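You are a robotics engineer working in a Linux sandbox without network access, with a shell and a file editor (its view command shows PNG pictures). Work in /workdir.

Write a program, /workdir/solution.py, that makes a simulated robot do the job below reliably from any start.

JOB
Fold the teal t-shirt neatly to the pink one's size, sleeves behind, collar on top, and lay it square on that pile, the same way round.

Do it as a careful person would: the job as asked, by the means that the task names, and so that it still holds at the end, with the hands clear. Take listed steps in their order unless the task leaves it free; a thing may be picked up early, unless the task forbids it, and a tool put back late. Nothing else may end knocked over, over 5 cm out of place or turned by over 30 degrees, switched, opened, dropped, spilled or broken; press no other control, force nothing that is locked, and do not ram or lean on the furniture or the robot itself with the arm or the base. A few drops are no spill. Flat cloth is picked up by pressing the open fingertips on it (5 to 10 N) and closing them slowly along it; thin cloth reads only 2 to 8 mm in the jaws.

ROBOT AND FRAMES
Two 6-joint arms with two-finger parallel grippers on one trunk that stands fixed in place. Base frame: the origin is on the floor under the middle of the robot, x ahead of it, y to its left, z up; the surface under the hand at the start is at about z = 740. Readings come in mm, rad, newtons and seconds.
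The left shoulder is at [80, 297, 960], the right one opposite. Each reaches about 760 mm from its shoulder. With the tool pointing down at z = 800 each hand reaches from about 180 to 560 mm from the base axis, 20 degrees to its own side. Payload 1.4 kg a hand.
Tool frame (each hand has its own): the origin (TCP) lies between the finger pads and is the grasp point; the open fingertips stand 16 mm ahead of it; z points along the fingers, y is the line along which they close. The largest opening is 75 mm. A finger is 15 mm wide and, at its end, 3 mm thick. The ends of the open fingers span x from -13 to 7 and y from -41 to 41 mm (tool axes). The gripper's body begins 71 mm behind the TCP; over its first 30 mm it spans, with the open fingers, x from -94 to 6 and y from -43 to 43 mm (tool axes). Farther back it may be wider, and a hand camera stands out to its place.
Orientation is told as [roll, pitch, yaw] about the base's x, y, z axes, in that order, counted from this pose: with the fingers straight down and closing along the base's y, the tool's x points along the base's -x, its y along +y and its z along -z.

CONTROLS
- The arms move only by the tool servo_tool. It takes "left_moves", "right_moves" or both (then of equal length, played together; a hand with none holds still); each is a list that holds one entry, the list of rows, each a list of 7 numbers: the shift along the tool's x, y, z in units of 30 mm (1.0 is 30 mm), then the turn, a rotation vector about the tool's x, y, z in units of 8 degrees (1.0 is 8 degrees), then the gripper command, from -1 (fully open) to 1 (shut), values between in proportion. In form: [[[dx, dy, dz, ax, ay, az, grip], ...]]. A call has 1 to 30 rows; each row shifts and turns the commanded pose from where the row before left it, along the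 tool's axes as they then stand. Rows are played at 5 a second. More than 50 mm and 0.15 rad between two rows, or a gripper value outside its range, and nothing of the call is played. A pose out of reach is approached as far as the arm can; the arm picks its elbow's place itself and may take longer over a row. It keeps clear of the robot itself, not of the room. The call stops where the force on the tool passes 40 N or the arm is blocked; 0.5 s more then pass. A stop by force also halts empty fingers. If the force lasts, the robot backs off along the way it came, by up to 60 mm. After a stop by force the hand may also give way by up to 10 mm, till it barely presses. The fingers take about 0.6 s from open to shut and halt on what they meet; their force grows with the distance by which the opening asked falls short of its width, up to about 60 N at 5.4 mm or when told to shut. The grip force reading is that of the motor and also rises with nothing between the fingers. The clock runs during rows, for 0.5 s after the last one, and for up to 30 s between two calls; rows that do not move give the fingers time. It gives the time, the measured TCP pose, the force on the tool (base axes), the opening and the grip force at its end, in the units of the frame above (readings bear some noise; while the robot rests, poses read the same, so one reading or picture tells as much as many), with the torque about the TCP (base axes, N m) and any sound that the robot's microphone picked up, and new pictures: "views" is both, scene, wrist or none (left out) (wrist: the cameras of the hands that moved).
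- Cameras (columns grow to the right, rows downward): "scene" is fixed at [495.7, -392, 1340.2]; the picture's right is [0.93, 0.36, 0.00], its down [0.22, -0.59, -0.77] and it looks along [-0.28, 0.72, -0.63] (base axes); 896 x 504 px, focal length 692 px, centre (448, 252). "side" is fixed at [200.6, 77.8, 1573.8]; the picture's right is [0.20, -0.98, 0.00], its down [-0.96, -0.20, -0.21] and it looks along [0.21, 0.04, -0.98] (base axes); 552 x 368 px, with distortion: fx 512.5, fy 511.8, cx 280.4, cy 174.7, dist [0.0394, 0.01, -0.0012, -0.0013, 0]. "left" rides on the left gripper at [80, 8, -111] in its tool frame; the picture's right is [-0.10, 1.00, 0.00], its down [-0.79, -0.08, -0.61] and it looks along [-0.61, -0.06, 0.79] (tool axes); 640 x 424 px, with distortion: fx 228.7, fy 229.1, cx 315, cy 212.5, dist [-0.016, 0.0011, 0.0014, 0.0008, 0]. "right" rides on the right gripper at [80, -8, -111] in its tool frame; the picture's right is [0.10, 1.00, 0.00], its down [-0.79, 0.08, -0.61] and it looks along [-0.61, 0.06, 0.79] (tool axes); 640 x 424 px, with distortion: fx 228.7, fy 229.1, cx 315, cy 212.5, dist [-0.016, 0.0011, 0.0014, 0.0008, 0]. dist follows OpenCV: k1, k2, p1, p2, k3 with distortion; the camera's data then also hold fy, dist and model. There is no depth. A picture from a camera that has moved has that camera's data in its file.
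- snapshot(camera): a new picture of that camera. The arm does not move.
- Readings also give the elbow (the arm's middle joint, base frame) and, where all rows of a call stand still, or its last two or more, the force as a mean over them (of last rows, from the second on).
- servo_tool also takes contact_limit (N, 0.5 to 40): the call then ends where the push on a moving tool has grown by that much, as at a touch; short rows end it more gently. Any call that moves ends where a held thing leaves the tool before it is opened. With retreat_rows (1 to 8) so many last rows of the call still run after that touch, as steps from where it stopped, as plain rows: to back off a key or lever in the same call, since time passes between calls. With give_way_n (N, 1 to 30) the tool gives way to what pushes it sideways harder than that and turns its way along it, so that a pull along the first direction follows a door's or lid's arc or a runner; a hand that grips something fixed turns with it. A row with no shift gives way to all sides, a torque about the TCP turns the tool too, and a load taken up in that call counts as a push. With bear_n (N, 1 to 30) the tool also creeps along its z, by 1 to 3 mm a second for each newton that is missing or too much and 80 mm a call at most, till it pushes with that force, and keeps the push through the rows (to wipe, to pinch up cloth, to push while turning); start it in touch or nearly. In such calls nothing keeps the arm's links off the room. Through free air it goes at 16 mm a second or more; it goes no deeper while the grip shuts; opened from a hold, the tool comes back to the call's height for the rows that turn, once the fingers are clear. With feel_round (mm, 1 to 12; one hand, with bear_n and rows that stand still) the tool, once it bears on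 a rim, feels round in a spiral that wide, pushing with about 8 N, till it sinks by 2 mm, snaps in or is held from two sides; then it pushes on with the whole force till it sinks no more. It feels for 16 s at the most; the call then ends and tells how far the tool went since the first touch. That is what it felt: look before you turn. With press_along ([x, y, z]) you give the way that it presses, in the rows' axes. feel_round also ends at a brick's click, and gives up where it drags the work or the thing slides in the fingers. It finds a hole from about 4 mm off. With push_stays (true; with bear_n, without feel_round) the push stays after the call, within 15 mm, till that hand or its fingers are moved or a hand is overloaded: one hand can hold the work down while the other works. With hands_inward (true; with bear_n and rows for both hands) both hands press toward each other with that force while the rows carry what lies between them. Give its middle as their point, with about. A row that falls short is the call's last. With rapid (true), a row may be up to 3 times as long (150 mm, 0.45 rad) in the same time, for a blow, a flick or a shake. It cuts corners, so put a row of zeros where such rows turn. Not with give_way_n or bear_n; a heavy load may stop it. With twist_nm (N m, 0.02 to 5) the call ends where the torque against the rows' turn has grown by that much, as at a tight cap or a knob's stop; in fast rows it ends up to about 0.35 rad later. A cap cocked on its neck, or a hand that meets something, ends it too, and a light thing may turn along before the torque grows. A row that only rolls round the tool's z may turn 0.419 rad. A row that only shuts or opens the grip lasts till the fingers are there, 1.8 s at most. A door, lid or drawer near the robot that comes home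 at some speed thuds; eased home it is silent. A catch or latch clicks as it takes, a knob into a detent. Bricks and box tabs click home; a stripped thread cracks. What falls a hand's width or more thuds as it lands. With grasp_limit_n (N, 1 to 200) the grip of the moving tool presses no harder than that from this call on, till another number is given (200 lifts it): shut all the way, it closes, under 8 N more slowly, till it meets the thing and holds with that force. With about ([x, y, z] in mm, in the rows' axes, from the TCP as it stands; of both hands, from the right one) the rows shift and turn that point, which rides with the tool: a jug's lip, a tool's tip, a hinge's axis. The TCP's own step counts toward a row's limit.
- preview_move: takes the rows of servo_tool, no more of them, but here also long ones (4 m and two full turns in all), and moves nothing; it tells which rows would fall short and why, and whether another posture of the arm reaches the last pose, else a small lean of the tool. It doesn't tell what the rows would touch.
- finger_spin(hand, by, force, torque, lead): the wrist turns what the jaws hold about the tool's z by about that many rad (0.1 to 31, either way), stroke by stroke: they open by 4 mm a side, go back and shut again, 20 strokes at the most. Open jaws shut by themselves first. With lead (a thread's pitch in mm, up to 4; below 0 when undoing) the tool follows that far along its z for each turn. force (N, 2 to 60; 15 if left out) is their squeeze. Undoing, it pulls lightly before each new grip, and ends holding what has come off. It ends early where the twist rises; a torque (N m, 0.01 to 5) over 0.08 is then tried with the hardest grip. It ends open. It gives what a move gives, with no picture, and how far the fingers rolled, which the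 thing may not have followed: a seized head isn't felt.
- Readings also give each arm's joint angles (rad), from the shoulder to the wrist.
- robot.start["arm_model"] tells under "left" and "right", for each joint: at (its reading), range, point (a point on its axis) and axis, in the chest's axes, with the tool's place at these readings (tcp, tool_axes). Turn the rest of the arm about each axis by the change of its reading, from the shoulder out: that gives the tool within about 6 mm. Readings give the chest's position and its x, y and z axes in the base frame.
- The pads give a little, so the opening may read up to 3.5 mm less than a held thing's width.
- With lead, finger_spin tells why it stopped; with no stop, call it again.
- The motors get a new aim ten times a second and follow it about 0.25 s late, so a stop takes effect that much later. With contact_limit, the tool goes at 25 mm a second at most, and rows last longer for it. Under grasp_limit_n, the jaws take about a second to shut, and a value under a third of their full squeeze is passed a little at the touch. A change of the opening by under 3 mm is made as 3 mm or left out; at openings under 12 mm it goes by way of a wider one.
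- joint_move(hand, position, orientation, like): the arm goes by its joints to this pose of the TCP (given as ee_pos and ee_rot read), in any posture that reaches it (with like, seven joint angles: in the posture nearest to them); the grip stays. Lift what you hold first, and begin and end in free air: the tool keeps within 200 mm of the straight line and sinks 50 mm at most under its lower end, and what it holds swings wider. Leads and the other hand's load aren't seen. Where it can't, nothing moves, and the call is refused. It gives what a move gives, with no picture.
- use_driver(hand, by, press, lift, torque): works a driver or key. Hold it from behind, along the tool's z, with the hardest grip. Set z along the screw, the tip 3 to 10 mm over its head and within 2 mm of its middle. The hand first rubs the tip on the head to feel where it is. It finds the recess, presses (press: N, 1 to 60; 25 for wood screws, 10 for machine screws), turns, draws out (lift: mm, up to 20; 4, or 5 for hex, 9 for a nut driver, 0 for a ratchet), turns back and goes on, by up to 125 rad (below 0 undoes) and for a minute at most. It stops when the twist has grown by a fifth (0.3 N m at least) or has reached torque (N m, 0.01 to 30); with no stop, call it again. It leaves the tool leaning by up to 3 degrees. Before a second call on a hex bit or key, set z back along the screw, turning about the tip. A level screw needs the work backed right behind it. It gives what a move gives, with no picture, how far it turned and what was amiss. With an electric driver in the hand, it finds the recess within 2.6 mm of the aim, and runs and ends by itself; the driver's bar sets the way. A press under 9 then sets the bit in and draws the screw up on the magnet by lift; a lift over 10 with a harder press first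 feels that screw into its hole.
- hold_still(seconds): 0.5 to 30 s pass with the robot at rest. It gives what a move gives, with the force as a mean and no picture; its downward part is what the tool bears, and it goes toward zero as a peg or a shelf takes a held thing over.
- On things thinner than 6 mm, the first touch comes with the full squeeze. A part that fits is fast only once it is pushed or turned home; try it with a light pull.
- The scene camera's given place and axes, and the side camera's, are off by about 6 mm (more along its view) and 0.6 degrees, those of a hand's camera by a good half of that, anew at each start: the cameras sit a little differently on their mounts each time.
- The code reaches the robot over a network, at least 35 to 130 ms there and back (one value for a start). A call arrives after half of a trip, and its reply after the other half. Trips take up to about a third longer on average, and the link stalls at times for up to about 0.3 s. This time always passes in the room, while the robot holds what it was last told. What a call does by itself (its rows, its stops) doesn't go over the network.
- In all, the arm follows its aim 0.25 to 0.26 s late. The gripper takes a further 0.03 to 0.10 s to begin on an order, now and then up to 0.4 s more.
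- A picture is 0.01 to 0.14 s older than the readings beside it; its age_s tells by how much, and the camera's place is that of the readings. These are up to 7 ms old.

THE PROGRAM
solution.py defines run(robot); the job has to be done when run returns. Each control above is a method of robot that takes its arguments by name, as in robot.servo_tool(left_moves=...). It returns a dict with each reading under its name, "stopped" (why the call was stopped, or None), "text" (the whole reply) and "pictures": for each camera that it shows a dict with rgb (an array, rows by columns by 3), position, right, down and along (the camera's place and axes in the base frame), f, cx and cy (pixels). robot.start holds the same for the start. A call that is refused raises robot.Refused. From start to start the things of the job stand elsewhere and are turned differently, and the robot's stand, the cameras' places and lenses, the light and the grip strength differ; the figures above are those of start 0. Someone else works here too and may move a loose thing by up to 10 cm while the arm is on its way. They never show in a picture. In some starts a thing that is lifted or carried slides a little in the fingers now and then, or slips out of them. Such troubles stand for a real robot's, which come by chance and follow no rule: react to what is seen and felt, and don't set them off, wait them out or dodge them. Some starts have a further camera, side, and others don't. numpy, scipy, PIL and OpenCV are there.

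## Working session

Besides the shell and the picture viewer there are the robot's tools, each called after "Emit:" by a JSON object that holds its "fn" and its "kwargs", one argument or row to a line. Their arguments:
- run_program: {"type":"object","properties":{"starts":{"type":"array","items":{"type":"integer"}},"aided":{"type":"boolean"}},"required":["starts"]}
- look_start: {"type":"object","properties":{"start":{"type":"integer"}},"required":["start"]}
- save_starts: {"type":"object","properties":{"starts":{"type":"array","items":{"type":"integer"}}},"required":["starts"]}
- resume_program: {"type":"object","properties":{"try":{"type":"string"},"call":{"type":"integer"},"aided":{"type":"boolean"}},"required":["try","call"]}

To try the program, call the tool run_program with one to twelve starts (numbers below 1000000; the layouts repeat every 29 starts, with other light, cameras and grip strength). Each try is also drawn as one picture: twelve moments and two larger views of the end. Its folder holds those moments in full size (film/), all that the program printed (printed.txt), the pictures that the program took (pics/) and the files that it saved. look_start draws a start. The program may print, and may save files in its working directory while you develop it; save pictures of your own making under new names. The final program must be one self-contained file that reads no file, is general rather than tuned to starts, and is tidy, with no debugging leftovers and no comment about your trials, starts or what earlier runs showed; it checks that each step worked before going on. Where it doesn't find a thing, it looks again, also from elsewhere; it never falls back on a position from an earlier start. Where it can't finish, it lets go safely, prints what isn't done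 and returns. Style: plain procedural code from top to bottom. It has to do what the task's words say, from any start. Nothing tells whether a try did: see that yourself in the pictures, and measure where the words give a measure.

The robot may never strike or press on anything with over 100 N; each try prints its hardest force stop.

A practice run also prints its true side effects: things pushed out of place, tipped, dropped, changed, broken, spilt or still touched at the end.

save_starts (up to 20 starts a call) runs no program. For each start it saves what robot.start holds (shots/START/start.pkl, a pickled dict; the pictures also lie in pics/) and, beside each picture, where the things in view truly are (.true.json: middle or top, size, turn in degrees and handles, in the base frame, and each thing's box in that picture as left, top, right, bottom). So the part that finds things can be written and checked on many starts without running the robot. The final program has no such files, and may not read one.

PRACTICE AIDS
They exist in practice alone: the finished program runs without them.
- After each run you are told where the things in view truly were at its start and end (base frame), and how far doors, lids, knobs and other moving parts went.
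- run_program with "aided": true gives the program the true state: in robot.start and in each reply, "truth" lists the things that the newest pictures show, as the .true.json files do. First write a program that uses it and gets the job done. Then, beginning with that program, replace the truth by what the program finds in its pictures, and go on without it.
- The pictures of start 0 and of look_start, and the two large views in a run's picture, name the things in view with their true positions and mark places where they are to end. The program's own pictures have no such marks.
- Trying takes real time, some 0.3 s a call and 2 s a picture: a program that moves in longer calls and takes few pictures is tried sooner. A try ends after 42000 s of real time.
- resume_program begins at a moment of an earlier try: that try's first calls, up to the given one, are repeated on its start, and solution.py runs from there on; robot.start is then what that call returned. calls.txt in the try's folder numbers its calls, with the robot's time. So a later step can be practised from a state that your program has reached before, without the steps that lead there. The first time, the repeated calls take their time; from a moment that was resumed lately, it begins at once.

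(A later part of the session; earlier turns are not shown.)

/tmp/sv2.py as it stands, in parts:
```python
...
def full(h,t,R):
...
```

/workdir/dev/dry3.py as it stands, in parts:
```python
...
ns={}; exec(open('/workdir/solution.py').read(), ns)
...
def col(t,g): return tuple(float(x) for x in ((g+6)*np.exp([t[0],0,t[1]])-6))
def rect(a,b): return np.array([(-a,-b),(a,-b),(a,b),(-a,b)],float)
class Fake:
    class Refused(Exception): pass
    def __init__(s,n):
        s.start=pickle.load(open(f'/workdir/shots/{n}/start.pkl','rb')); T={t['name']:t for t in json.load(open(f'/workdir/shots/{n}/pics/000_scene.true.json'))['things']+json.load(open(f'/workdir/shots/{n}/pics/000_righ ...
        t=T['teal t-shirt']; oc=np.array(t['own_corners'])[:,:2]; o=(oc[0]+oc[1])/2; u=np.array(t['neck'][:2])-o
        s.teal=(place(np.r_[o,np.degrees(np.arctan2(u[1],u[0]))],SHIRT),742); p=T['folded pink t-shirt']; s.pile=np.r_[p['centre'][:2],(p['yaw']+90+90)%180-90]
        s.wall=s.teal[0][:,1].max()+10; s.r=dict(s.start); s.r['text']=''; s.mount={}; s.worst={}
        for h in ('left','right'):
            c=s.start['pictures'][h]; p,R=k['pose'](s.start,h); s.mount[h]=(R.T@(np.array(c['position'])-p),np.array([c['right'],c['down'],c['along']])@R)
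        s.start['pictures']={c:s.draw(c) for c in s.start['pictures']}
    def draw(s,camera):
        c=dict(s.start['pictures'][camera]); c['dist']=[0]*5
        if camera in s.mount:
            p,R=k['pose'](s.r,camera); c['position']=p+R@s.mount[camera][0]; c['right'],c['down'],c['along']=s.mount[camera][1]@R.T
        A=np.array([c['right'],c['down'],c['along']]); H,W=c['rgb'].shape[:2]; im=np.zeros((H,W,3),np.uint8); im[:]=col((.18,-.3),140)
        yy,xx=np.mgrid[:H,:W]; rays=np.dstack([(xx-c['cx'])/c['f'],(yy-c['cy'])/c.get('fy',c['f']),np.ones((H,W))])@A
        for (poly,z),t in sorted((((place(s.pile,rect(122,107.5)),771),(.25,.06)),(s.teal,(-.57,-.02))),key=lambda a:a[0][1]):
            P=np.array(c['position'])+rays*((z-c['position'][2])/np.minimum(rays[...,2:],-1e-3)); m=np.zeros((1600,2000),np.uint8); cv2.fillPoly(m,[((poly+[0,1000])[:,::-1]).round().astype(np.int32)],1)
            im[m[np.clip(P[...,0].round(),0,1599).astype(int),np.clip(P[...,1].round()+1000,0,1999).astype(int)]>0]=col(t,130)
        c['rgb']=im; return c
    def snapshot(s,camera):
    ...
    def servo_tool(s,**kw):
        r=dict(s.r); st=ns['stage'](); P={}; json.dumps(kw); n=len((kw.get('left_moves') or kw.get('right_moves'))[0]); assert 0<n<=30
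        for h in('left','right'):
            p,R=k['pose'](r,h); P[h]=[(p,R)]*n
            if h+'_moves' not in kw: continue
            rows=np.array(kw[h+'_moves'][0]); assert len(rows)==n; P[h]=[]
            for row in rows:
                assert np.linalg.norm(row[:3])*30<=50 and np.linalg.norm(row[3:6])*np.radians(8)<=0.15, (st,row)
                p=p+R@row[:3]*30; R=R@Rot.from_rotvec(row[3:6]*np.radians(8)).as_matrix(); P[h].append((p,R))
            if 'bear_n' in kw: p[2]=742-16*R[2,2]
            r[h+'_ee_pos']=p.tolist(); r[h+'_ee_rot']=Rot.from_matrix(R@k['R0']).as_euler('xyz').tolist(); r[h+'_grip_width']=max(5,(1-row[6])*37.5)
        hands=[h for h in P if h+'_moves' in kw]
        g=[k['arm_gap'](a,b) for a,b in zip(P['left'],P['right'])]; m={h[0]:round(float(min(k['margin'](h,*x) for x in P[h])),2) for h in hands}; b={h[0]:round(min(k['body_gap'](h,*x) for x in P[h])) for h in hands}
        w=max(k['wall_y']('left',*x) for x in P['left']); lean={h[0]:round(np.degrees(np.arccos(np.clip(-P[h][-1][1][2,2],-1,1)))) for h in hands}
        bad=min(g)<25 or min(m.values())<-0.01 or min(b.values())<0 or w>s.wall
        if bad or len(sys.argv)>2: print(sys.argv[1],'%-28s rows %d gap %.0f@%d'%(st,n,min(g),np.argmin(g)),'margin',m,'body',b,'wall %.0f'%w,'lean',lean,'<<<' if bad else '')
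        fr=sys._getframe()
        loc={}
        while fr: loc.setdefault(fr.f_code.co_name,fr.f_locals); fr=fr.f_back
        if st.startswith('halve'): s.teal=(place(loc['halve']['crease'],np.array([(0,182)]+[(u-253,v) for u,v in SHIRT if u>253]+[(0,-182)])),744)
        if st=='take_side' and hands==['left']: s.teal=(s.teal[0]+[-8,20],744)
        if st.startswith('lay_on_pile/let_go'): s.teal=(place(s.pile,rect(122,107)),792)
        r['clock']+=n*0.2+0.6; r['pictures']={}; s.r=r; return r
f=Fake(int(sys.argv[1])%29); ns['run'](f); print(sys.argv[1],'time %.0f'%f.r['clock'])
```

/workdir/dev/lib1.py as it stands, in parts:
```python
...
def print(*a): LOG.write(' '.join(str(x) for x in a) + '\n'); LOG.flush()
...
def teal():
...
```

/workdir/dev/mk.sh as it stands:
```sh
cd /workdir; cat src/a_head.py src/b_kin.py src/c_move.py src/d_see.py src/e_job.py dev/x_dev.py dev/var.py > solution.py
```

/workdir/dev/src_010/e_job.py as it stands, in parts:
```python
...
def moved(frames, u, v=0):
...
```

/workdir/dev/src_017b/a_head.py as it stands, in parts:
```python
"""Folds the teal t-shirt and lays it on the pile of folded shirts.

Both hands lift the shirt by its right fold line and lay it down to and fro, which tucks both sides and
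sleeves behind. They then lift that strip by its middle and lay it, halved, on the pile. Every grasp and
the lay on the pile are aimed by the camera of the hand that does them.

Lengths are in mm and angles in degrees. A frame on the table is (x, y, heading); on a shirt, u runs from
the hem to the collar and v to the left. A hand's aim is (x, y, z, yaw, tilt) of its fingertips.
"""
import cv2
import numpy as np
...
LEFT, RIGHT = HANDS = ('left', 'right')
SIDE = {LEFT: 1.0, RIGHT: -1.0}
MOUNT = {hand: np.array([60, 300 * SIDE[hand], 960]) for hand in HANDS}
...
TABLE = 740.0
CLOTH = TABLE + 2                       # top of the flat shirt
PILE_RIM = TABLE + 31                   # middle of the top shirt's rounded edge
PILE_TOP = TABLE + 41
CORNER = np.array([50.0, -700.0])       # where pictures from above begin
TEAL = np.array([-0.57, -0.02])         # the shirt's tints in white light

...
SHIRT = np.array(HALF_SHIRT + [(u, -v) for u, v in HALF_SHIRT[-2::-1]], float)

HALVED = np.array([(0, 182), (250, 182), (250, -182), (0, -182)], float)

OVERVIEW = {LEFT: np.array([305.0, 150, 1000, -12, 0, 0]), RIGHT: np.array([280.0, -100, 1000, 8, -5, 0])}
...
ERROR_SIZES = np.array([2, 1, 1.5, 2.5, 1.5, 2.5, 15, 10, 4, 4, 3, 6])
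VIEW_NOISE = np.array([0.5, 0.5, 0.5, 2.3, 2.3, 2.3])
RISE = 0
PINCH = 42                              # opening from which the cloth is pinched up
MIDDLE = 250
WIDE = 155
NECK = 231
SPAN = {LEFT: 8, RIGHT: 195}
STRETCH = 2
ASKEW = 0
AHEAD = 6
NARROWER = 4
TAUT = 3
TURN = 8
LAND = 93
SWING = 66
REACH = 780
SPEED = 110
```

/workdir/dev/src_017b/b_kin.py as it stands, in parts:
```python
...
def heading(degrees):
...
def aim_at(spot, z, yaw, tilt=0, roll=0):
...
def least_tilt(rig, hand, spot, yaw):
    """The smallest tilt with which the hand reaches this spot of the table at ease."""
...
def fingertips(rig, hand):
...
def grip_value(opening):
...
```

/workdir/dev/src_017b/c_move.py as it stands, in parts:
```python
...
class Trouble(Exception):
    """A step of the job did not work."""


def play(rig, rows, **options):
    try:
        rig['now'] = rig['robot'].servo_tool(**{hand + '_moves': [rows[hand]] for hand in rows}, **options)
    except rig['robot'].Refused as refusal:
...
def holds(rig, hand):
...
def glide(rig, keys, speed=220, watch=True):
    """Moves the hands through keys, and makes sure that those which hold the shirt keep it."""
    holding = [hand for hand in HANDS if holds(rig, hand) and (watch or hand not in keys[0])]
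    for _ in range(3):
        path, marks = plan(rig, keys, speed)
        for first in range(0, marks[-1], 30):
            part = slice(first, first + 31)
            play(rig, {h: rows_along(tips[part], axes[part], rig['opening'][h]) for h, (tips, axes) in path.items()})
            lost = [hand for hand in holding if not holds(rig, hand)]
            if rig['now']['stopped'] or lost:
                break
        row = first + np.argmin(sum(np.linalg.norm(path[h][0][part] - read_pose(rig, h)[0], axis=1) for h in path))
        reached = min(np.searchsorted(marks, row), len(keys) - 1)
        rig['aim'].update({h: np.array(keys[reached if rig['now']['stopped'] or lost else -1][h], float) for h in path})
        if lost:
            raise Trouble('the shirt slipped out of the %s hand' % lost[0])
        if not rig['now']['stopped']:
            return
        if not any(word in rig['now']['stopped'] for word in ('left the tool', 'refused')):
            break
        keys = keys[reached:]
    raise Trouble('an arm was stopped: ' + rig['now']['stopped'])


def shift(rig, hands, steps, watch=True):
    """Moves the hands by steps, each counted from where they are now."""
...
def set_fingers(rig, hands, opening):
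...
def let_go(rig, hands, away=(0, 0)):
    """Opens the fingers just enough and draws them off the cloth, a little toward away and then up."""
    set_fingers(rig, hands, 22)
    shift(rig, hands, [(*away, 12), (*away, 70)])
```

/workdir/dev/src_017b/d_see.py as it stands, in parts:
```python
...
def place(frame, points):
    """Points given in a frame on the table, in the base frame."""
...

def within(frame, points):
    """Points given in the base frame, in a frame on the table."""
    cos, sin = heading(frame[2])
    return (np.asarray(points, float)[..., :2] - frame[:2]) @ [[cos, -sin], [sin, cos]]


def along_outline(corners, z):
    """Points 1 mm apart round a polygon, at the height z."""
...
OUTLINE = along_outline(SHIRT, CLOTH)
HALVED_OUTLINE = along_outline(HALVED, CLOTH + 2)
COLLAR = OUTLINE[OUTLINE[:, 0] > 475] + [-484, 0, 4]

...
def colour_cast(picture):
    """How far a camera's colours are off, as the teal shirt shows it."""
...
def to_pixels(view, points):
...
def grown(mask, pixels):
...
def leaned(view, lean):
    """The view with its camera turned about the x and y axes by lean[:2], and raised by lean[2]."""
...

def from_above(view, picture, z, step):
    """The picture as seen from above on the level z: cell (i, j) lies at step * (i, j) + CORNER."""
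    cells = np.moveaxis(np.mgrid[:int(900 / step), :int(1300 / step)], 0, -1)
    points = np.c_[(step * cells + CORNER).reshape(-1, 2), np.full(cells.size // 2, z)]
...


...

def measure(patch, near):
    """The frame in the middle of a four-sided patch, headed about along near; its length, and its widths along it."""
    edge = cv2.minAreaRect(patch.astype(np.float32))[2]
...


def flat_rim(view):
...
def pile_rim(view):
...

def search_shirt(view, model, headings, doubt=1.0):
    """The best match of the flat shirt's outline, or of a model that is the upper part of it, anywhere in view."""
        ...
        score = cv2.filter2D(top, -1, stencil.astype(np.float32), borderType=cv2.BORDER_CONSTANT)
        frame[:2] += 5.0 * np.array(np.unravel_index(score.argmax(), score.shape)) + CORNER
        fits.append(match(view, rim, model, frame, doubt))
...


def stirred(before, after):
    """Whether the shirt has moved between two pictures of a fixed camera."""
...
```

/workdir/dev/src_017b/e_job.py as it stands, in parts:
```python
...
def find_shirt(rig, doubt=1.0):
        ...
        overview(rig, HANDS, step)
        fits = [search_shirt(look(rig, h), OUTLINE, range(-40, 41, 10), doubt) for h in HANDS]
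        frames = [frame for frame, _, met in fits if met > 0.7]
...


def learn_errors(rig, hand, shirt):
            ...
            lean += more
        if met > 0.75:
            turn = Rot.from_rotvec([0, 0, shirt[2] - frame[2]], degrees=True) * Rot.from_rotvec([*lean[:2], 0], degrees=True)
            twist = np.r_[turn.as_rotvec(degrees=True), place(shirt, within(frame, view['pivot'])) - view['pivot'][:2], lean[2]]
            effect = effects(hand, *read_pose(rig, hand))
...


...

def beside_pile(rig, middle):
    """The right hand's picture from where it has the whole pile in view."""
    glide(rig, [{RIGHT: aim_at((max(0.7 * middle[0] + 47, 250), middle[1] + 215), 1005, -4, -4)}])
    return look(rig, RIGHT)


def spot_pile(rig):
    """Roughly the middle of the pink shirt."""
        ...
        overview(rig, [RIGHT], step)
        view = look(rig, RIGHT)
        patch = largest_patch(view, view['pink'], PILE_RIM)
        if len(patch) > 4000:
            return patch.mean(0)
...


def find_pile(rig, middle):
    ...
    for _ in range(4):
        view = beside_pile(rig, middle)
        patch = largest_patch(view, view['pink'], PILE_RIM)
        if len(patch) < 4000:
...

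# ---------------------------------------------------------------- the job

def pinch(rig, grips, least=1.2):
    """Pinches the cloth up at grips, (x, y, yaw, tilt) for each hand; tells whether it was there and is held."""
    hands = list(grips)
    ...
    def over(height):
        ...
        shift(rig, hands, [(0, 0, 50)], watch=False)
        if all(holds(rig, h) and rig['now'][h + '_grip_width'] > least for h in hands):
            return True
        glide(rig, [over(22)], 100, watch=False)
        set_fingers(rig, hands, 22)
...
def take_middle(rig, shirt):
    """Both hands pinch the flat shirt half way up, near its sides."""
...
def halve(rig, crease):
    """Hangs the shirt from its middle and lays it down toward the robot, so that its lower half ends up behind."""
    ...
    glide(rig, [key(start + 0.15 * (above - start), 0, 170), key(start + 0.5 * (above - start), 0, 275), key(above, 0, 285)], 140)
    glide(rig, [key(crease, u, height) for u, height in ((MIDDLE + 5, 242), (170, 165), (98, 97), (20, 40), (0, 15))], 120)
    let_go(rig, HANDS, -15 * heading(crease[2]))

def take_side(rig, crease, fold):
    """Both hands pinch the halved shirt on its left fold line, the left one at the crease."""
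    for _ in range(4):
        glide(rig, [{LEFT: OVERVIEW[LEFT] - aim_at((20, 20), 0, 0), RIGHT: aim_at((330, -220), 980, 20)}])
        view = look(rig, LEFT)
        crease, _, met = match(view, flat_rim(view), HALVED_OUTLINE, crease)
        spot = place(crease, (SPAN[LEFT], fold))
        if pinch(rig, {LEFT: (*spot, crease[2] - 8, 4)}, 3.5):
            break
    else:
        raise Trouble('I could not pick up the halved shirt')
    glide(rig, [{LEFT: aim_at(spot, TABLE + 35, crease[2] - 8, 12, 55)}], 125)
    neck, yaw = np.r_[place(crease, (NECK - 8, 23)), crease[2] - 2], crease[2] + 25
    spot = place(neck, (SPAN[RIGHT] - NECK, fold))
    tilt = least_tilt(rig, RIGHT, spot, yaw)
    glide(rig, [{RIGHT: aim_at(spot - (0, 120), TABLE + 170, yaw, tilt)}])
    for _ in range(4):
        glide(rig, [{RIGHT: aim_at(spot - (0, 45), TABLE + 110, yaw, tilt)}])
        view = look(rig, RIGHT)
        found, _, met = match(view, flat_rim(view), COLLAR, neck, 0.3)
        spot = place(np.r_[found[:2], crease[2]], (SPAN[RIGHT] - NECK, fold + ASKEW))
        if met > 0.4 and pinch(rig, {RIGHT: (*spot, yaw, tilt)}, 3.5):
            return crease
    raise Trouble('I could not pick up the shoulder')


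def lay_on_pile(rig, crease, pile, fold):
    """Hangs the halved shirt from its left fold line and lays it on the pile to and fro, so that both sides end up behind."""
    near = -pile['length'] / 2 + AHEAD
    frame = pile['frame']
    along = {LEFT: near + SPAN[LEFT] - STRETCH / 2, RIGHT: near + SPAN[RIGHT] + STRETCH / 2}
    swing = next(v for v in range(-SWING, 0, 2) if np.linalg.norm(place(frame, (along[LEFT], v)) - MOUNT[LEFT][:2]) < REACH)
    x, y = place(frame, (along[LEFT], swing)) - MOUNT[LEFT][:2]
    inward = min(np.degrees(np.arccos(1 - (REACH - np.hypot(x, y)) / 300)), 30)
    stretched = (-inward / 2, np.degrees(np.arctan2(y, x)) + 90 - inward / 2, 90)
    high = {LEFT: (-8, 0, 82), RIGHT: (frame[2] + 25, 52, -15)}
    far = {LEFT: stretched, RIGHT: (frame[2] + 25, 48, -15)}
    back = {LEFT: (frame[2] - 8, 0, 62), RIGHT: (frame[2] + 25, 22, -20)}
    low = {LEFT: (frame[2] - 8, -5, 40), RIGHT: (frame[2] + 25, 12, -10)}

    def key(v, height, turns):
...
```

```bash
cd /workdir; python3 - <<'E'
import re
s=open('src/a_head.py').read()
a=s.index('"""Folds'); b=s.index('import cv2')
s='''"""Folds the teal t-shirt and lays it on the pile of folded shirts.

Both hands lift the shirt by its middle and lay it down again with its lower half behind. They then lift
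it by its left fold line, so that the left side and sleeve drop behind, and lay it on the pile to and fro,
which puts the right side and sleeve behind too. Every grasp is aimed by the camera of the hand that does it.

Lengths are in mm and angles in degrees. A frame on the table is (x, y, heading); on a shirt, u runs toward
the collar and v to the left. A hand's aim is (x, y, z, yaw, tilt, roll) of its fingertips.
"""
'''+s[b:]
s=s.replace("HALVED = np.array([(0, 182), (250, 182), (250, -182), (0, -182)], float)\n","LENGTH = 484                            # from the hem to the back of the collar\nCHEST = np.array([272, 400, -80, 80])   # the range of u and v that holds the print\n")
s=s.replace("CORNER = np.array([50.0, -700.0])       # where pictures from above begin\n","PACKET = PILE_TOP + 15                  # rim of the folded shirt on the pile\nTABLE_TOP = np.array([50, 950, -700, 600])   # the range of x and y in which things are looked for\n")
a=s.index('RISE = 0')
s=s[:a]+'''PINCH = 42                              # opening from which the cloth is pinched up
MIDDLE = 250
WIDE = 155
NECK = 231
SPAN = {LEFT: 8, RIGHT: 195}
INSET = {LEFT: 0, RIGHT: 0}
STRETCH = 2
AHEAD = 6
NARROWER = 4
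TAUT = 3
TURN = 8
LAND = 93
SWING = {LEFT: 66, RIGHT: 66}
SHORT = {LEFT: 9, RIGHT: 12}
REACH = 780
SPEED = 110
'''
open('src/a_head.py','w').write(s)

s=open('src/d_see.py').read()
s=s.replace('''HALVED_OUTLINE = along_outline(HALVED, CLOTH + 2)
COLLAR = OUTLINE[OUTLINE[:, 0] > 475] + [-484, 0, 4]''','''CREASE = np.array([(0, v, CLOTH + 2) for v in range(-150, 151)])
COLLAR = OUTLINE[OUTLINE[:, 0] > LENGTH - 9] + [-LENGTH, 0, 4]''')
a=s.index('def from_above'); b=s.index('def measure')
s=s[:a]+'''def from_above(view, picture, z, step, frame=(0, 0, 0), box=TABLE_TOP):
    """A box of the frame on the level z, as seen from above: cell (i, j) lies at step * (i, j) from the box's corner."""
    cells = np.moveaxis(np.mgrid[box[0]:box[1]:step, box[2]:box[3]:step], 0, -1)
    points = np.c_[place(frame, cells).reshape(-1, 2), np.full(cells.size // 2, z)]
    pixels = to_pixels(view, points).reshape(cells.shape).astype(np.float32)
    return cv2.remap(picture.astype(np.float32), pixels, None, cv2.INTER_LINEAR)


def largest_patch(top):
    """Points 2 mm apart that fill the hull of the largest patch in a picture of the table top from above."""
    top = cv2.morphologyEx((top > 0.5).astype(np.uint8), cv2.MORPH_OPEN, np.ones((3, 3)))
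    rims = cv2.findContours(top, cv2.RETR_EXTERNAL, cv2.CHAIN_APPROX_SIMPLE)[0]
    patch = np.zeros_like(top)
    if rims:
        cv2.fillPoly(patch, [cv2.convexHull(max(rims, key=cv2.contourArea))], 1)
    return 2.0 * np.argwhere(patch) + TABLE_TOP[::2]


def pink_patch(view):
    return largest_patch(from_above(view, view['pink'], PILE_RIM, 2))


'''+s[b:]
s=s.replace("score.shape)) + CORNER","score.shape)) + TABLE_TOP[::2]")
a=s.index('def search_shirt'); b=s.index('def stirred')
s=s[:a]+'''def search_shirt(view, doubt):
    """The best match of the flat shirt's outline anywhere in view."""
    top = from_above(view, view['teal'] * 1.0 - view['wood'], CLOTH, 5)
    rim, fits = flat_rim(view), []
    for angle in range(-40, 41, 10):
        frame = np.r_[-300 * heading(angle), angle]
        shape = cv2.fillPoly(np.zeros((141, 141), np.uint8), [(place(frame, SHIRT)[:, ::-1] / 5 + 70).round().astype(np.int32)], 1)
        score = cv2.filter2D(top, -1, (2.0 * shape - grown(shape, 8)).astype(np.float32), borderType=cv2.BORDER_CONSTANT)
        frame[:2] += 5.0 * np.array(np.unravel_index(score.argmax(), score.shape)) + TABLE_TOP[::2]
        fits.append(match(view, rim, OUTLINE, frame, doubt))
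    return max(fits, key=lambda fit: fit[2])


def chest_of(view, frame, z, margin=0):
    """What is not teal on the chest of a shirt that lies in this frame, seen from above."""
    return from_above(view, view['free'] & ~view['teal'], z, 2, frame, CHEST + margin * np.array([-1, 1, -1, 1]))


def search_print(rig, view, frame, z):
    """The shirt's frame, as the print on its chest tells it, looked for about the given one; and how alike the print is."""
    known, middle, fits = np.sort(rig['chests'], axis=0)[-2], CHEST[:2].mean(), []
    for angle in frame[2] + np.arange(-20, 21):
        turned = np.r_[place(frame, (middle, 0)) - middle * heading(angle), angle]
        score = cv2.matchTemplate(chest_of(view, turned, z, 130), known, cv2.TM_CCOEFF_NORMED)
        fits.append((np.r_[place(turned, 2 * np.array(np.unravel_index(score.argmax(), score.shape)) - 130), angle], score.max()))
    return max(fits, key=lambda fit: fit[1])


'''+s[b:]
s=s.replace('''def within(frame, points):''','''def moved(frame, u, v, turn=0):
    """The frame that lies at (u, v) in this one."""
    return np.r_[place(frame, (u, v)), frame[2] + turn]


def within(frame, points):''')
open('src/d_see.py','w').write(s)

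s=open('src/c_move.py').read()
s=s.replace('''    """A step of the job did not work."""
''','''    """A step of the job did not work."""


class Slip(Trouble):
    """The shirt has slipped out of a hand."""
''')
s=s.replace("raise Trouble('the shirt slipped","raise Slip('the shirt slipped")
s=s.replace('''    set_fingers(rig, hands, 22)
    shift(rig, hands, [(*away, 12), (*away, 70)])
''','''    set_fingers(rig, hands, 22)
    rig['picked'] = {}
    shift(rig, hands, [(*away, 12), (*away, 70)])


def put_back(rig):
    """Lays what the hands still hold down where it was picked up, and lets go."""
    picked = rig['picked']
    if any(holds(rig, h) for h in picked):
        tips = {h: fingertips(rig, h) for h in picked}
        halfway = {h: aim_at((tips[h] + picked[h][:3])[:2] / 2, tips[h][2], *rig['aim'][h][3:]) for h in picked}
        glide(rig, [halfway, picked], 100, watch=False)
    let_go(rig, HANDS)


def draw_back(rig):
    """Takes both hands up and away; first the one that reaches farther across."""
    for hand in sorted(HANDS, key=lambda h: SIDE[h] * fingertips(rig, h)[1]):
        glide(rig, [{hand: OVERVIEW[hand]}])
''')
open('src/c_move.py','w').write(s)

s=open('src/e_job.py').read()
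s=s.replace("search_shirt(look(rig, h), OUTLINE, range(-40, 41, 10), doubt)","search_shirt(look(rig, h), doubt)")
s=s.replace('''        if met > 0.75:
            turn =''','''        if met > 0.75:
            rig['chests'].append(chest_of(leaned(view, lean), frame, CLOTH))
            turn =''')
s=s.replace("largest_patch(view, view['pink'], PILE_RIM)","pink_patch(view)")
s=s.replace('''def beside_pile(rig, middle):
    """The right hand's picture from where it has the whole pile in view."""
    glide(rig, [{RIGHT: aim_at((max(0.7 * middle[0] + 47, 250), middle[1] + 215), 1005, -4, -4)}])
    return look(rig, RIGHT)


''','')
s=s.replace('''        view = beside_pile(rig, middle)
''','''        glide(rig, [{RIGHT: aim_at((max(0.7 * middle[0] + 47, 250), middle[1] + 215), 1005, -4, -4)}])
        view = look(rig, RIGHT)
''')
s=s.replace('''        view = look(rig, RIGHT)
        patch = pink_patch(view)
        if len(patch) > 4000:''','''        patch = pink_patch(look(rig, RIGHT))
        if len(patch) > 4000:''')
s=s.replace('''

# ---------------------------------------------------------------- the job
''','''

def follow_pile(rig, pile):
    """The pile's frame as it is now: the left hand's camera sees a part of it past the hanging shirt."""
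    view = look(rig, LEFT)
    view['free'] &= ~view['teal']
    rim = pile_rim(view)
    fits = [match(view, rim, pile['model'], moved(pile['frame'], u, v)) for u in (0, -70, 70) for v in (0, -70, 70)]
    frame, _, met = max(fits, key=lambda fit: fit[2])
    return frame if met > 0.6 and np.linalg.norm(frame[:2] - pile['frame'][:2]) > 25 else pile['frame']


def find_halved(rig, crease):
    """The frames of the halved shirt's crease and collar; it is looked for about the given crease."""
    for step in ((-20, -20), (-20, -90), (40, 40)):
        glide(rig, [{LEFT: OVERVIEW[LEFT] + aim_at(step, 0, 0), RIGHT: aim_at((330, -220), 980, 20)}])
        view = look(rig, LEFT)
        shirt, alike = search_print(rig, view, moved(crease, -MIDDLE, 0), CLOTH + 6)
        edge, _, met = match(view, flat_rim(view), CREASE, moved(shirt, MIDDLE + 5, 0), 0.3)
        edge = moved(edge, 0, within(edge, place(shirt, (MIDDLE + 5, 0)))[1])
        reach = within(edge, largest_patch(from_above(view, view['teal'], CLOTH + 6, 2)))[:, 0]
        if alike > 0.7 and met > 0.4 and -35 < reach.min() and reach.max() < MIDDLE + 45:
            return edge, moved(shirt, LENGTH, 0)
    raise Trouble('the shirt does not lie neatly halved')


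# ---------------------------------------------------------------- the job
''')
s=s.replace('''> least for h in hands):
            return True''','''> least for h in hands):
            rig['picked'].update(over(22))
            return True''')
s=s.replace('''(20, 40), (0, 15))], 120)''','''(20, 40), (0, 15))], 120, watch=False)''')
a=s.index('def take_side')
s=s[:a]+'''def take_side(rig, crease, fold):
    """Both hands pinch the halved shirt on its left fold line, the left one at the crease and the right one at the shoulder."""
    for _ in range(4):
        crease, neck = find_halved(rig, crease)
        spot = place(crease, (SPAN[LEFT], fold - INSET[LEFT]))
        if pinch(rig, {LEFT: (*spot, crease[2] - 8, 4)}):
            break
    else:
        raise Trouble('I could not pick up the halved shirt')
    rig['picked'][LEFT] = aim_at(spot, TABLE + 35, crease[2] - 8, 12, 55)
    glide(rig, [rig['picked']], 125)
    neck, yaw, span = moved(neck, -5, 20, -4), crease[2] + 25, SPAN[RIGHT]
    spot = place(neck, (span - NECK, fold))
    tilt = least_tilt(rig, RIGHT, spot, yaw)
    glide(rig, [{RIGHT: aim_at(spot - (0, 120), TABLE + 170, yaw, tilt)}])
    for _ in range(4):
        glide(rig, [{RIGHT: aim_at(spot - (0, 45), TABLE + 110, yaw, tilt)}])
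        view = look(rig, RIGHT)
        found, _, met = match(view, flat_rim(view), COLLAR, neck, 0.3)
        if met > 0.5:
            neck = found
        spot = place(np.r_[neck[:2], crease[2]], (span - NECK, fold - INSET[RIGHT]))
        if pinch(rig, {RIGHT: (*spot, yaw, tilt)}, 3.5):
            return {LEFT: SPAN[LEFT], RIGHT: span}
        span -= 10
    raise Trouble('I could not pick up the shoulder')


def lay_keys(frame, along, fold):
    """The hands' aims for laying the hanging shirt on the pile: above it, out to the right, and back to the left."""
    swing = {h: -SWING[h] for h in HANDS}
    while swing[LEFT] < 0 and np.linalg.norm(place(frame, (along[LEFT], swing[LEFT])) - MOUNT[LEFT][:2]) > REACH:
        swing = {h: v + 2 for h, v in swing.items()}
    x, y = place(frame, (along[LEFT], swing[LEFT])) - MOUNT[LEFT][:2]
    inward = min(np.degrees(np.arccos(min(1 - (REACH - np.hypot(x, y)) / 300, 1))), 30)
    high = {LEFT: (-8, 0, 82), RIGHT: (frame[2] + 25, 52, -15)}
    far = {LEFT: (-inward / 2, np.degrees(np.arctan2(y, x)) + 90 - inward / 2, 90), RIGHT: (frame[2] + 25, 48, -15)}
    back = {LEFT: (frame[2] - 8, 0, 62), RIGHT: (frame[2] + 25, 22, -20)}
    low = {LEFT: (frame[2] - 8, -5, 40), RIGHT: (frame[2] + 25, 12, -10)}
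    middle = np.mean(list(swing.values()))
    ways = {h: [(LAND, 400, high), (LAND, 388, high), (LAND - 8, 365, high), (-25 + swing[h] - middle, 292, high), (swing[h], 392 - LAND + middle, far),
                (swing[h], 2 * fold + TURN - 22, far), (18, fold - 12, back), (fold - SHORT[h] - 15, 35, low), (fold - SHORT[h], 18, low)] for h in HANDS}
    return [{h: aim_at(place(frame, (along[h], v)), PILE_TOP + height, *turns[h]) for h, (v, height, turns) in zip(HANDS, pair)}
            for pair in zip(ways[LEFT], ways[RIGHT])]


def lay_on_pile(rig, spans, pile, fold):
    """Hangs the halved shirt from its left fold line and lays it on the pile to and fro, so that both sides end up behind."""
    along = {h: -pile['length'] / 2 + AHEAD + spans[h] - SIDE[h] * STRETCH / 2 for h in HANDS}
    start, end = dict(rig['aim']), lay_keys(pile['frame'], along, fold)[0]

    def between(way, turned, z):
        return {h: np.r_[start[h][:2] + way * (end[h] - start[h])[:2], z, start[h][3:] + turned * (end[h] - start[h])[3:]] for h in HANDS}

    glide(rig, [between(0.05, 0.3, TABLE + 170), between(0.2, 0.8, TABLE + 350), between(0.45, 0.8, PILE_TOP + 400)], 125)
    pile['frame'] = follow_pile(rig, pile)
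    keys = lay_keys(pile['frame'], along, fold)
    glide(rig, keys[:1], 125)
    glide(rig, keys[1:6], SPEED, watch=False)
    glide(rig, keys[6:], SPEED, watch=False)
    let_go(rig, HANDS, 22 * heading(pile['frame'][2] + 90))


def faults(rig, pile):
    """Looks at the folded shirt from above, and lists what is wrong with it."""
    frame, top = pile['frame'], 0
    draw_back(rig)
    for v in (45, -25):
        glide(rig, [{RIGHT: aim_at(place(frame, (0, v)), 1040, frame[2] + 88)}])
        view = look(rig, RIGHT)
        top = np.maximum(top, from_above(view, view['teal'], PACKET, 2))
    patch = within(frame, largest_patch(top))
    shirt, alike = search_print(rig, view, moved(frame, -pile['length'] / 2 - MIDDLE, 0), PACKET)
    if len(patch) < 4000 or alike < 0.6:
        return ['the shirt does not lie on the pile with its front up']
    half = np.array([pile['length'], pile['width']]) / 2
    sides = [sign * patch[:, [axis, 1 - axis]] for sign in (1, -1) for axis in (0, 1)]
    farthest = np.array([side[:, 0].max() for side in sides])
    edges = np.array([side[abs(side[:, 1]) < 60, 0].max(initial=0) for side in sides])
    beyond, collar = edges - np.tile(half, 2), within(frame, place(shirt, (LENGTH - 40, 0)))[1]
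    print('Its far, left, near and right edges lie %d, %d, %d and %d mm beyond those of the pink shirt; its collar is %d mm off the middle.' % (*beyond, collar))
    checks = {'it is not of the pink shirt\\'s size': abs(beyond[:2] + beyond[2:]).max() > 25, 'it is not square on the pile': abs(beyond).max() > 25,
              'a corner sticks out': (farthest - edges).max() > 15, 'the collar is not in the middle': abs(collar) > 25}
    return [fault for fault, found in checks.items() if found]


def do_job(rig):
    shirt = calibrate(rig)
    pile = find_pile(rig, spot_pile(rig))
    fold = (pile['width'] - NARROWER) / 2
    beside = max(place(pile['frame'], (u, pile['width'] / 2))[1] for u in (-120, 120)) + 185
    crease = np.array([298, np.clip(beside, -10, 30), 0])
    halved = False
    for _ in range(4):
        try:
            if not halved:
                take_middle(rig, shirt)
                halve(rig, crease)
                halved = True
            lay_on_pile(rig, take_side(rig, crease, fold), pile, fold)
            return faults(rig, pile)
        except Slip as slip:
            print('Starting this step again:', slip)
            put_back(rig)
            draw_back(rig)
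    raise Trouble('the shirt kept slipping out of the fingers')


def run(robot):
    rig = dict(robot=robot, now=robot.start, opening={h: 75 for h in HANDS}, aim={h: np.zeros(6) for h in HANDS},
               errors={h: np.zeros(len(ERROR_SIZES)) for h in HANDS}, chests=[], picked={},
               cast={camera: colour_cast(picture) for camera, picture in robot.start['pictures'].items()})
    try:
        wrong = do_job(rig)
    except Trouble as trouble:
        wrong = [str(trouble)]
    try:
        if rig['picked']:
            put_back(rig)
        draw_back(rig)
    except Trouble as trouble:
        set_fingers(rig, HANDS, 75)
        wrong.append(str(trouble))
    print('Not done: ' + '; '.join(wrong) + '.' if wrong else 'Done: the teal t-shirt lies folded on the pile.')
'''
open('src/e_job.py','w').write(s)
E
cat > dev/x_dev.py <<'E'


# ---- dev logging (not part of the final program)
import os, time, traceback, sys, pickle
np.set_printoptions(precision=1, suppress=True, linewidth=200)
LOG = open('log.txt', 'w'); T0 = time.time(); N = [0]; RIG = []; PAT = 0
def log(*a): LOG.write(' '.join(str(x) for x in a) + '\n'); LOG.flush()
def start_number(): return int(os.environ.get('DRY') or os.getcwd().split('start')[-1])
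def stage():
    names = [f.name for f in traceback.extract_stack()]; names = names[names.index("run") + 2:] if 'run' in names else names
    return '/'.join(n for n in dict.fromkeys(names) if n not in ('stage', 'play', 'glide', 'match', 'run', 'look', 'logged', '<dictcomp>', '<listcomp>', 'servo_tool', 'do_job'))[:30]
_play, _match, _look, _run, _measure, _stirred = play, match, look, run, measure, stirred
def true_teal(r):
    for t in r.get('truth', []):
        if 'teal' in t['name']: log('   TRUE', np.array(t['own_corners']).astype(int).tolist(), t['neck'], t['top_z'], 'wall %.0f' % (time.time() - T0))
def play(rig, rows, **kw):
    RIG[:] = [rig]
    st = stage(); extra = (st in SHOW) and 'bear_n' not in kw
    _play(rig, rows, **kw, **({'views': 'both'} if extra else {})); r = rig['now']; N[0] += 1
    for h in rows:
        log('%3d %-26s t=%.1f %s' % (N[0], st, r['clock'], h[0]), fingertips(rig, h), np.degrees(r[h + '_ee_rot']).round(), 'F', np.array(r[h + '_ft_force']).round(), 'w', r[h + '_grip_width'], r[h + '_grasp_force'], r['stopped'] or '')
    for l in r['text'].split('\n'):
        if 'reach' in l or 'sound' in l or 'left the' in l: log('   !!', l[:200])
    if extra: true_teal(r)
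SHOW = ('lay_on_pile', 'halve/let_go/shift', 'take_side/pinch/set_fingers')
def look(rig, camera):
    N[0] += 1; v = _look(rig, camera)
    if not os.environ.get('DRY'): pickle.dump({k: v[k] for k in ('lens', 'position', 'pivot', 'axes')}, open('view_%03d_%s.pkl' % (N[0], camera), 'wb'))
    return v
def match(view, rim, model, frame, *a):
    r = _match(view, rim, model, frame, *a)
    if 'search' in [f.name[:6] for f in traceback.extract_stack()] or 'learn' in stage(): return r
    log('    match', stage(), 'frame', r[0], 'moved', r[0] - frame, 'lean', r[1], 'met %.2f' % r[2], len(rim[0])); return r
def stirred(a, b):
    log('    stirred', [int((~grown(~(a['teal'] & b['wood'] | a['wood'] & b['teal']), k)).sum()) for k in (0, 2, 4)]); return _stirred(a, b)
def measure(patch, near):
    r = _measure(patch, near); log('    measure', stage(), r[0], 'len %.0f' % r[1], r[2].round()); return r
def logged(f):
    def logged(*a):
        r = f(*a); log('  =', f.__name__, {k: v for k, v in r.items() if k != 'model'} if isinstance(r, dict) else r, a[0]['errors'] if f.__name__ == 'calibrate' else ''); return r
    return logged
calibrate, find_pile, search_shirt, search_print, find_halved, follow_pile = (logged(f) for f in (calibrate, find_pile, search_shirt, search_print, find_halved, follow_pile))
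_pinch = pinch
def pinch(rig, grips, *a):
    log('  grips', {h: np.array(g) for h, g in grips.items()}); return _pinch(rig, grips, *a)
def run(robot):
    v = VAR.get(start_number(), {}); globals().update(v); log('VAR', v)
    _run(robot)
_faults = faults
def faults(rig, pile):
    r = _faults(rig, pile); f = pile['frame']
    if os.environ.get('DRY') and not PAT: return r
    true_teal(rig['robot'].snapshot(camera='right')) if PAT else None
    if PAT:
        set_fingers(rig, [RIGHT], 60)
        for u, v, yaw in ((-95, -80, 88), (-20, -85, 88), (60, -80, 88), (-100, 0, 0), (-95, 75, 0)):
            spot = place(f, (u, v)); tilt = least_tilt(rig, RIGHT, spot, f[2] + yaw * 0.9)
            glide(rig, [{RIGHT: aim_at(spot, PILE_TOP + z, f[2] + yaw * 0.9, tilt)} for z in (90, 60)])
            glide(rig, [{RIGHT: aim_at(spot, PILE_TOP + z, f[2] + yaw * 0.9, tilt)} for z in (5,)], 60)
            play(rig, {RIGHT: [[0, 0, 0, 0, 0, 0, grip_value(60)]] * 8}, bear_n=8)
            shift(rig, [RIGHT], [(0, 0, 90)])
        set_fingers(rig, [RIGHT], 22)
        glide(rig, [{RIGHT: aim_at(place(f, (0, -25)), 1040, f[2] + 88, 0)}]); look(rig, RIGHT)
    glide(rig, [{RIGHT: aim_at((230, -540), 1000, 0, 0), LEFT: aim_at(place(f, (0, 190)), 900, f[2] - 90, 15)}]); look(rig, LEFT)
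    true_teal(rig['robot'].snapshot(camera='scene')); true_teal(rig['robot'].snapshot(camera='right'))
    return r
E
cat > dev/var.py <<'E'
B = dict(SWING=dict(left=54, right=70))
VAR = {29: dict(PAT=1), 32: dict(PAT=1), 34: {}, 35: {}, 38: {}, 39: {}, 43: B, 44: B, 45: B, 46: B, 48: B, 55: B}
E
python3 - <<'E'
s=open('/workdir/dev/dry3.py').read()
s=s.replace("            im[m[np.clip(P[...,0].round(),0,1599).astype(int),np.clip(P[...,1].round()+1000,0,1999).astype(int)]>0]=col(t,130)",
"            im[m[np.clip(P[...,0].round(),0,1599).astype(int),np.clip(P[...,1].round()+1000,0,1999).astype(int)]>0]=col(t,130)")
s=s.replace("(s.teal,(-.57,-.02))),key","(s.teal,(-.57,-.02)),*[((place(s.chest,q),s.teal[1]+1),(0,0)) for q in PRINT]),key")
s=s.replace("class Fake:","PRINT=[np.array([(268,-38),(268,54),(360,0)],float),np.array([(346+14*np.cos(a),-42+14*np.sin(a)) for a in np.arange(0,6.3,.3)])]\nclass Fake:")
s=s.replace("s.teal=(place(np.r_[o,np.degrees(np.arctan2(u[1],u[0]))],SHIRT),742);","s.chest=np.r_[o,np.degrees(np.arctan2(u[1],u[0]))]; s.teal=(place(s.chest,SHIRT),742);")
s=s.replace("if st.startswith('halve'): s.teal","if st.startswith('halve'): s.chest=ns['moved'](loc['halve']['crease'],-253,0); s.teal")
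s=s.replace("if st.startswith('lay_on_pile/let_go'): s.teal","if st.startswith('lay_on_pile/let_go'): s.chest=ns['moved'](s.pile,-122-253,0); s.teal")
open('/workdir/dev/dry3.py','w').write(s)
E
bash dev/mk.sh; cd /tmp/dry/12; python3 /workdir/dev/dry3.py 29 v 2>&1 | tail -62 | cut -c1-170; grep -n "follow\|print\|halved" log.txt | cut -c1-200
```

```text
29 take_middle/pinch/bear       rows 11 gap 119@1 margin {'r': 0.14} body {'r': 251} wall 380 lean {'r': 2} 
29 take_middle/pinch/set_fingers rows 2 gap 122@0 margin {'l': 0.76, 'r': 0.22} body {'l': 243, 'r': 251} wall 380 lean {'l': 0, 'r': 2} 
29 take_middle/pinch/shift      rows 3 gap 122@0 margin {'l': 0.62, 'r': 0.11} body {'l': 99, 'r': 99} wall 380 lean {'l': 0, 'r': 2} 
29 halve                        rows 13 gap 125@0 margin {'l': 0.04, 'r': 0.04} body {'l': 99, 'r': 99} wall 379 lean {'l': 28, 'r': 28} 
29 halve                        rows 18 gap 121@17 margin {'l': 0.1, 'r': 0.13} body {'l': 70, 'r': 72} wall 288 lean {'l': 5, 'r': 5} 
29 halve/let_go/set_fingers     rows 2 gap 121@0 margin {'l': 0.78, 'r': 0.74} body {'l': 70, 'r': 72} wall 260 lean {'l': 5, 'r': 5} 
29 halve/let_go/shift           rows 5 gap 118@1 margin {'l': 0.75, 'r': 0.71} body {'l': 57, 'r': 58} wall 280 lean {'l': 5, 'r': 5} 
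29 take_side/find_halved        rows 10 gap 120@0 margin {'l': 0.04, 'r': 0.1} body {'l': 72, 'r': 74} wall 308 lean {'l': 1, 'r': 0} 
29 take_side/pinch              rows 7 gap 185@4 margin {'l': 0.09} body {'l': 46} wall 306 lean {'l': 4} 
29 take_side/pinch              rows 3 gap 206@0 margin {'l': 0.91} body {'l': 34} wall 236 lean {'l': 4} 
29 take_side/pinch/bear         rows 8 gap 215@0 margin {'l': 0.96} body {'l': 29} wall 230 lean {'l': 4} 
29 take_side/pinch/bear         rows 11 gap 222@0 margin {'l': 0.93} body {'l': 24} wall 225 lean {'l': 4} 
29 take_side/pinch/set_fingers  rows 2 gap 227@0 margin {'l': 0.93} body {'l': 24} wall 225 lean {'l': 4} 
29 take_side/pinch/shift        rows 3 gap 204@2 margin {'l': 0.87} body {'l': 26} wall 247 lean {'l': 4} 
29 take_side                    rows 9 gap 215@0 margin {'l': 0.53} body {'l': 27} wall 311 lean {'l': 56} 
29 take_side                    rows 8 gap 195@7 margin {'r': 0.14} body {'r': 99} wall 311 lean {'r': 27} 
29 take_side                    rows 4 gap 110@3 margin {'r': 0.3} body {'r': 99} wall 311 lean {'r': 27} 
29 take_side/pinch              rows 4 gap 49@3 margin {'r': 0.06} body {'r': 99} wall 311 lean {'r': 27} 
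29 take_side/pinch              rows 3 gap 47@1 margin {'r': 0.18} body {'r': 99} wall 311 lean {'r': 27} 
29 take_side/pinch/bear         rows 8 gap 46@6 margin {'r': 0.23} body {'r': 99} wall 311 lean {'r': 27} 
29 take_side/pinch/bear         rows 11 gap 48@4 margin {'r': 0.37} body {'r': 163} wall 311 lean {'r': 27} 
29 take_side/pinch/set_fingers  rows 2 gap 48@0 margin {'r': 0.55} body {'r': 163} wall 311 lean {'r': 27} 
29 take_side/pinch/shift        rows 3 gap 46@0 margin {'r': 0.49} body {'r': 99} wall 311 lean {'r': 27} 
29 lay_on_pile                  rows 19 gap 51@0 margin {'l': 0.21, 'r': 0.17} body {'l': 28, 'r': 99} wall 346 lean {'l': 77, 'r': 48} 
29 lay_on_pile                  rows 9 gap 77@0 margin {'l': 0.44, 'r': 0.25} body {'l': 99, 'r': 99} wall 341 lean {'l': 82, 'r': 54} 
29 lay_on_pile                  rows 14 gap 66@11 margin {'l': 0.29, 'r': 0.39} body {'l': 61, 'r': 99} wall 254 lean {'l': 90, 'r': 50} 
29 lay_on_pile                  rows 12 gap 56@10 margin {'l': 0.42, 'r': 0.64} body {'l': 17, 'r': 99} wall 119 lean {'l': 40, 'r': 16} 
29 lay_on_pile/let_go/set_fingers rows 2 gap 56@0 margin {'l': 0.91, 'r': 0.87} body {'l': 18, 'r': 99} wall 118 lean {'l': 40, 'r': 16} 
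29 lay_on_pile/let_go/shift     rows 5 gap 56@4 margin {'l': 0.95, 'r': 0.63} body {'l': 18, 'r': 99} wall 156 lean {'l': 40, 'r': 16} 
29 faults/draw_back             rows 10 gap 59@0 margin {'l': 0.03} body {'l': 27} wall 313 lean {'l': 1} 
29 faults/draw_back             rows 6 gap 113@5 margin {'r': 0.06} body {'r': 99} wall 313 lean {'r': 4} 
29 faults                       rows 11 gap 131@0 margin {'r': 0.03} body {'r': 99} wall 313 lean {'r': 10} 
29 faults                       rows 4 gap 277@0 margin {'r': 0.06} body {'r': 99} wall 313 lean {'r': 10} 
Its far, left, near and right edges lie -2, 0, -2 and 0 mm beyond those of the pink shirt; its collar is 1 mm off the middle.
29 faults/set_fingers           rows 2 gap 337@0 margin {'r': 0.06} body {'r': 99} wall 313 lean {'r': 10} 
29 faults                       rows 7 gap 346@0 margin {'r': 0.07} body {'r': 28} wall 313 lean {'r': 0} 
29 faults                       rows 6 gap 407@5 margin {'r': 0.31} body {'r': 20} wall 313 lean {'r': 0} 
29 faults                       rows 8 gap 405@7 margin {'r': 0.31} body {'r': 13} wall 313 lean {'r': 0} 
29 faults/shift                 rows 5 gap 405@0 margin {'r': 0.31} body {'r': 13} wall 313 lean {'r': 0} 
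29 faults                       rows 4 gap 396@2 margin {'r': 0.33} body {'r': 45} wall 313 lean {'r': 0} 
29 faults                       rows 6 gap 395@5 margin {'r': 0.37} body {'r': 91} wall 313 lean {'r': 0} 
29 faults                       rows 8 gap 395@7 margin {'r': 0.37} body {'r': 88} wall 313 lean {'r': 0} 
29 faults/shift                 rows 5 gap 395@0 margin {'r': 0.37} body {'r': 88} wall 313 lean {'r': 0} 
29 faults                       rows 4 gap 378@3 margin {'r': 0.39} body {'r': 99} wall 313 lean {'r': 0} 
29 faults                       rows 6 gap 378@0 margin {'r': 0.44} body {'r': 99} wall 313 lean {'r': 0} 
29 faults                       rows 8 gap 378@7 margin {'r': 0.44} body {'r': 99} wall 313 lean {'r': 0} 
29 faults/shift                 rows 5 gap 378@4 margin {'r': 0.44} body {'r': 99} wall 313 lean {'r': 0} 
29 faults                       rows 14 gap 381@0 margin {'r': 0.04} body {'r': -33} wall 313 lean {'r': 40} <<<
29 faults                       rows 10 gap 403@9 margin {'r': 0.05} body {'r': -29} wall 313 lean {'r': 20} <<<
29 faults                       rows 8 gap 401@7 margin {'r': 0.27} body {'r': -19} wall 313 lean {'r': 20} <<<
29 faults/shift                 rows 9 gap 389@1 margin {'r': 0.07} body {'r': -18} wall 313 lean {'r': 37} <<<
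29 faults                       rows 5 gap 314@3 margin {'r': 0.04} body {'r': -42} wall 313 lean {'r': 43} <<<
29 faults                       rows 6 gap 315@0 margin {'r': 0.04} body {'r': -20} wall 313 lean {'r': 21} <<<
29 faults                       rows 8 gap 346@0 margin {'r': 0.08} body {'r': -38} wall 313 lean {'r': 21} <<<
29 faults/shift                 rows 10 gap 300@7 margin {'r': 0.09} body {'r': -31} wall 313 lean {'r': 37} <<<
29 faults/set_fingers           rows 2 gap 304@0 margin {'r': 0.09} body {'r': -16} wall 313 lean {'r': 37} <<<
29 faults                       rows 14 gap 316@0 margin {'r': 0.04} body {'r': -22} wall 313 lean {'r': 10} <<<
29 faults                       rows 13 gap 208@12 margin {'l': 0.05, 'r': 0.04} body {'l': 99, 'r': 99} wall 306 lean {'l': 16, 'r': 1} 
29 draw_back                    rows 12 gap 215@0 margin {'l': 0.03} body {'l': 99} wall 313 lean {'l': 1} 
29 draw_back                    rows 12 gap 113@11 margin {'r': 0.03} body {'r': 99} wall 313 lean {'r': 4} 
Done: the teal t-shirt lies folded on the pile.
29 time 184
53: 52 take_side/find_halved      t=78.2 l [ 285.  130. 1000.] [ -0.  -1. -20.] F [-0.  1. -0.] w 22.0 0.0 
54: 52 take_side/find_halved      t=78.2 r [ 330. -220.  980.] [-0. -0. 20.] F [ 0.  0. -1.] w 22.0 0.0 
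55:  = search_print (array([40., -8.,  0.]), np.float32(0.9800616)) 
56:    match take_side/find_halved frame [296.7  18.2  -0.1] moved [ 1.7 26.2 -0.1] lean [-0.  0. -0.] met 1.00 531
57:  = find_halved (array([296.7,  -8. ,  -0.1]), array([524.,  -8.,   0.])) 
80:    match lay_on_pile/follow_pile frame [ 333.1 -323.1   -0.1] moved [-0.9 -0.1 -0.1] lean [-0.  -0.   0.1] met 0.91 391
81:    match lay_on_pile/follow_pile frame [ 333.1 -323.2   -0.1] moved [-0.9 69.8 -0.1] lean [-0.  -0.   0.1] met 0.91 391
82:    match lay_on_pile/follow_pile frame [ 333.1 -322.9   -0.1] moved [ -0.9 -69.9  -0.1] lean [-0.  -0.   0.1] met 0.91 391
83:    match lay_on_pile/follow_pile frame [ 296.  -322.8    0.1] moved [32.   0.2  0.1] lean [-0.  0.  0.] met 0.36 391
84:    match lay_on_pile/follow_pile frame [ 289.9 -323.1   -0. ] moved [25.9 69.9 -0. ] lean [-0.   0.   0.1] met 0.37 391
85:    match lay_on_pile/follow_pile frame [ 333.  -322.9   -0.1] moved [ 69.  -69.9  -0.1] lean [-0.   0.   0.1] met 0.91 391
86:    match lay_on_pile/follow_pile frame [ 333.2 -323.1   -0.1] moved [-70.8  -0.1  -0.1] lean [-0.  -0.   0.1] met 0.91 391
87:    match lay_on_pile/follow_pile frame [ 333.2 -323.2   -0.1] moved [-70.8  69.8  -0.1] lean [-0.  -0.   0.1] met 0.91 391
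88:    match lay_on_pile/follow_pile frame [ 333.2 -322.9   -0.1] moved [-70.8 -69.9  -0.1] lean [-0.  -0.   0.1] met 0.91 391
89:  = follow_pile [ 334. -323.    0.] 
104:  = search_print (array([ -43.9, -329. ,    1. ]), np.float32(0.987142)) 
```

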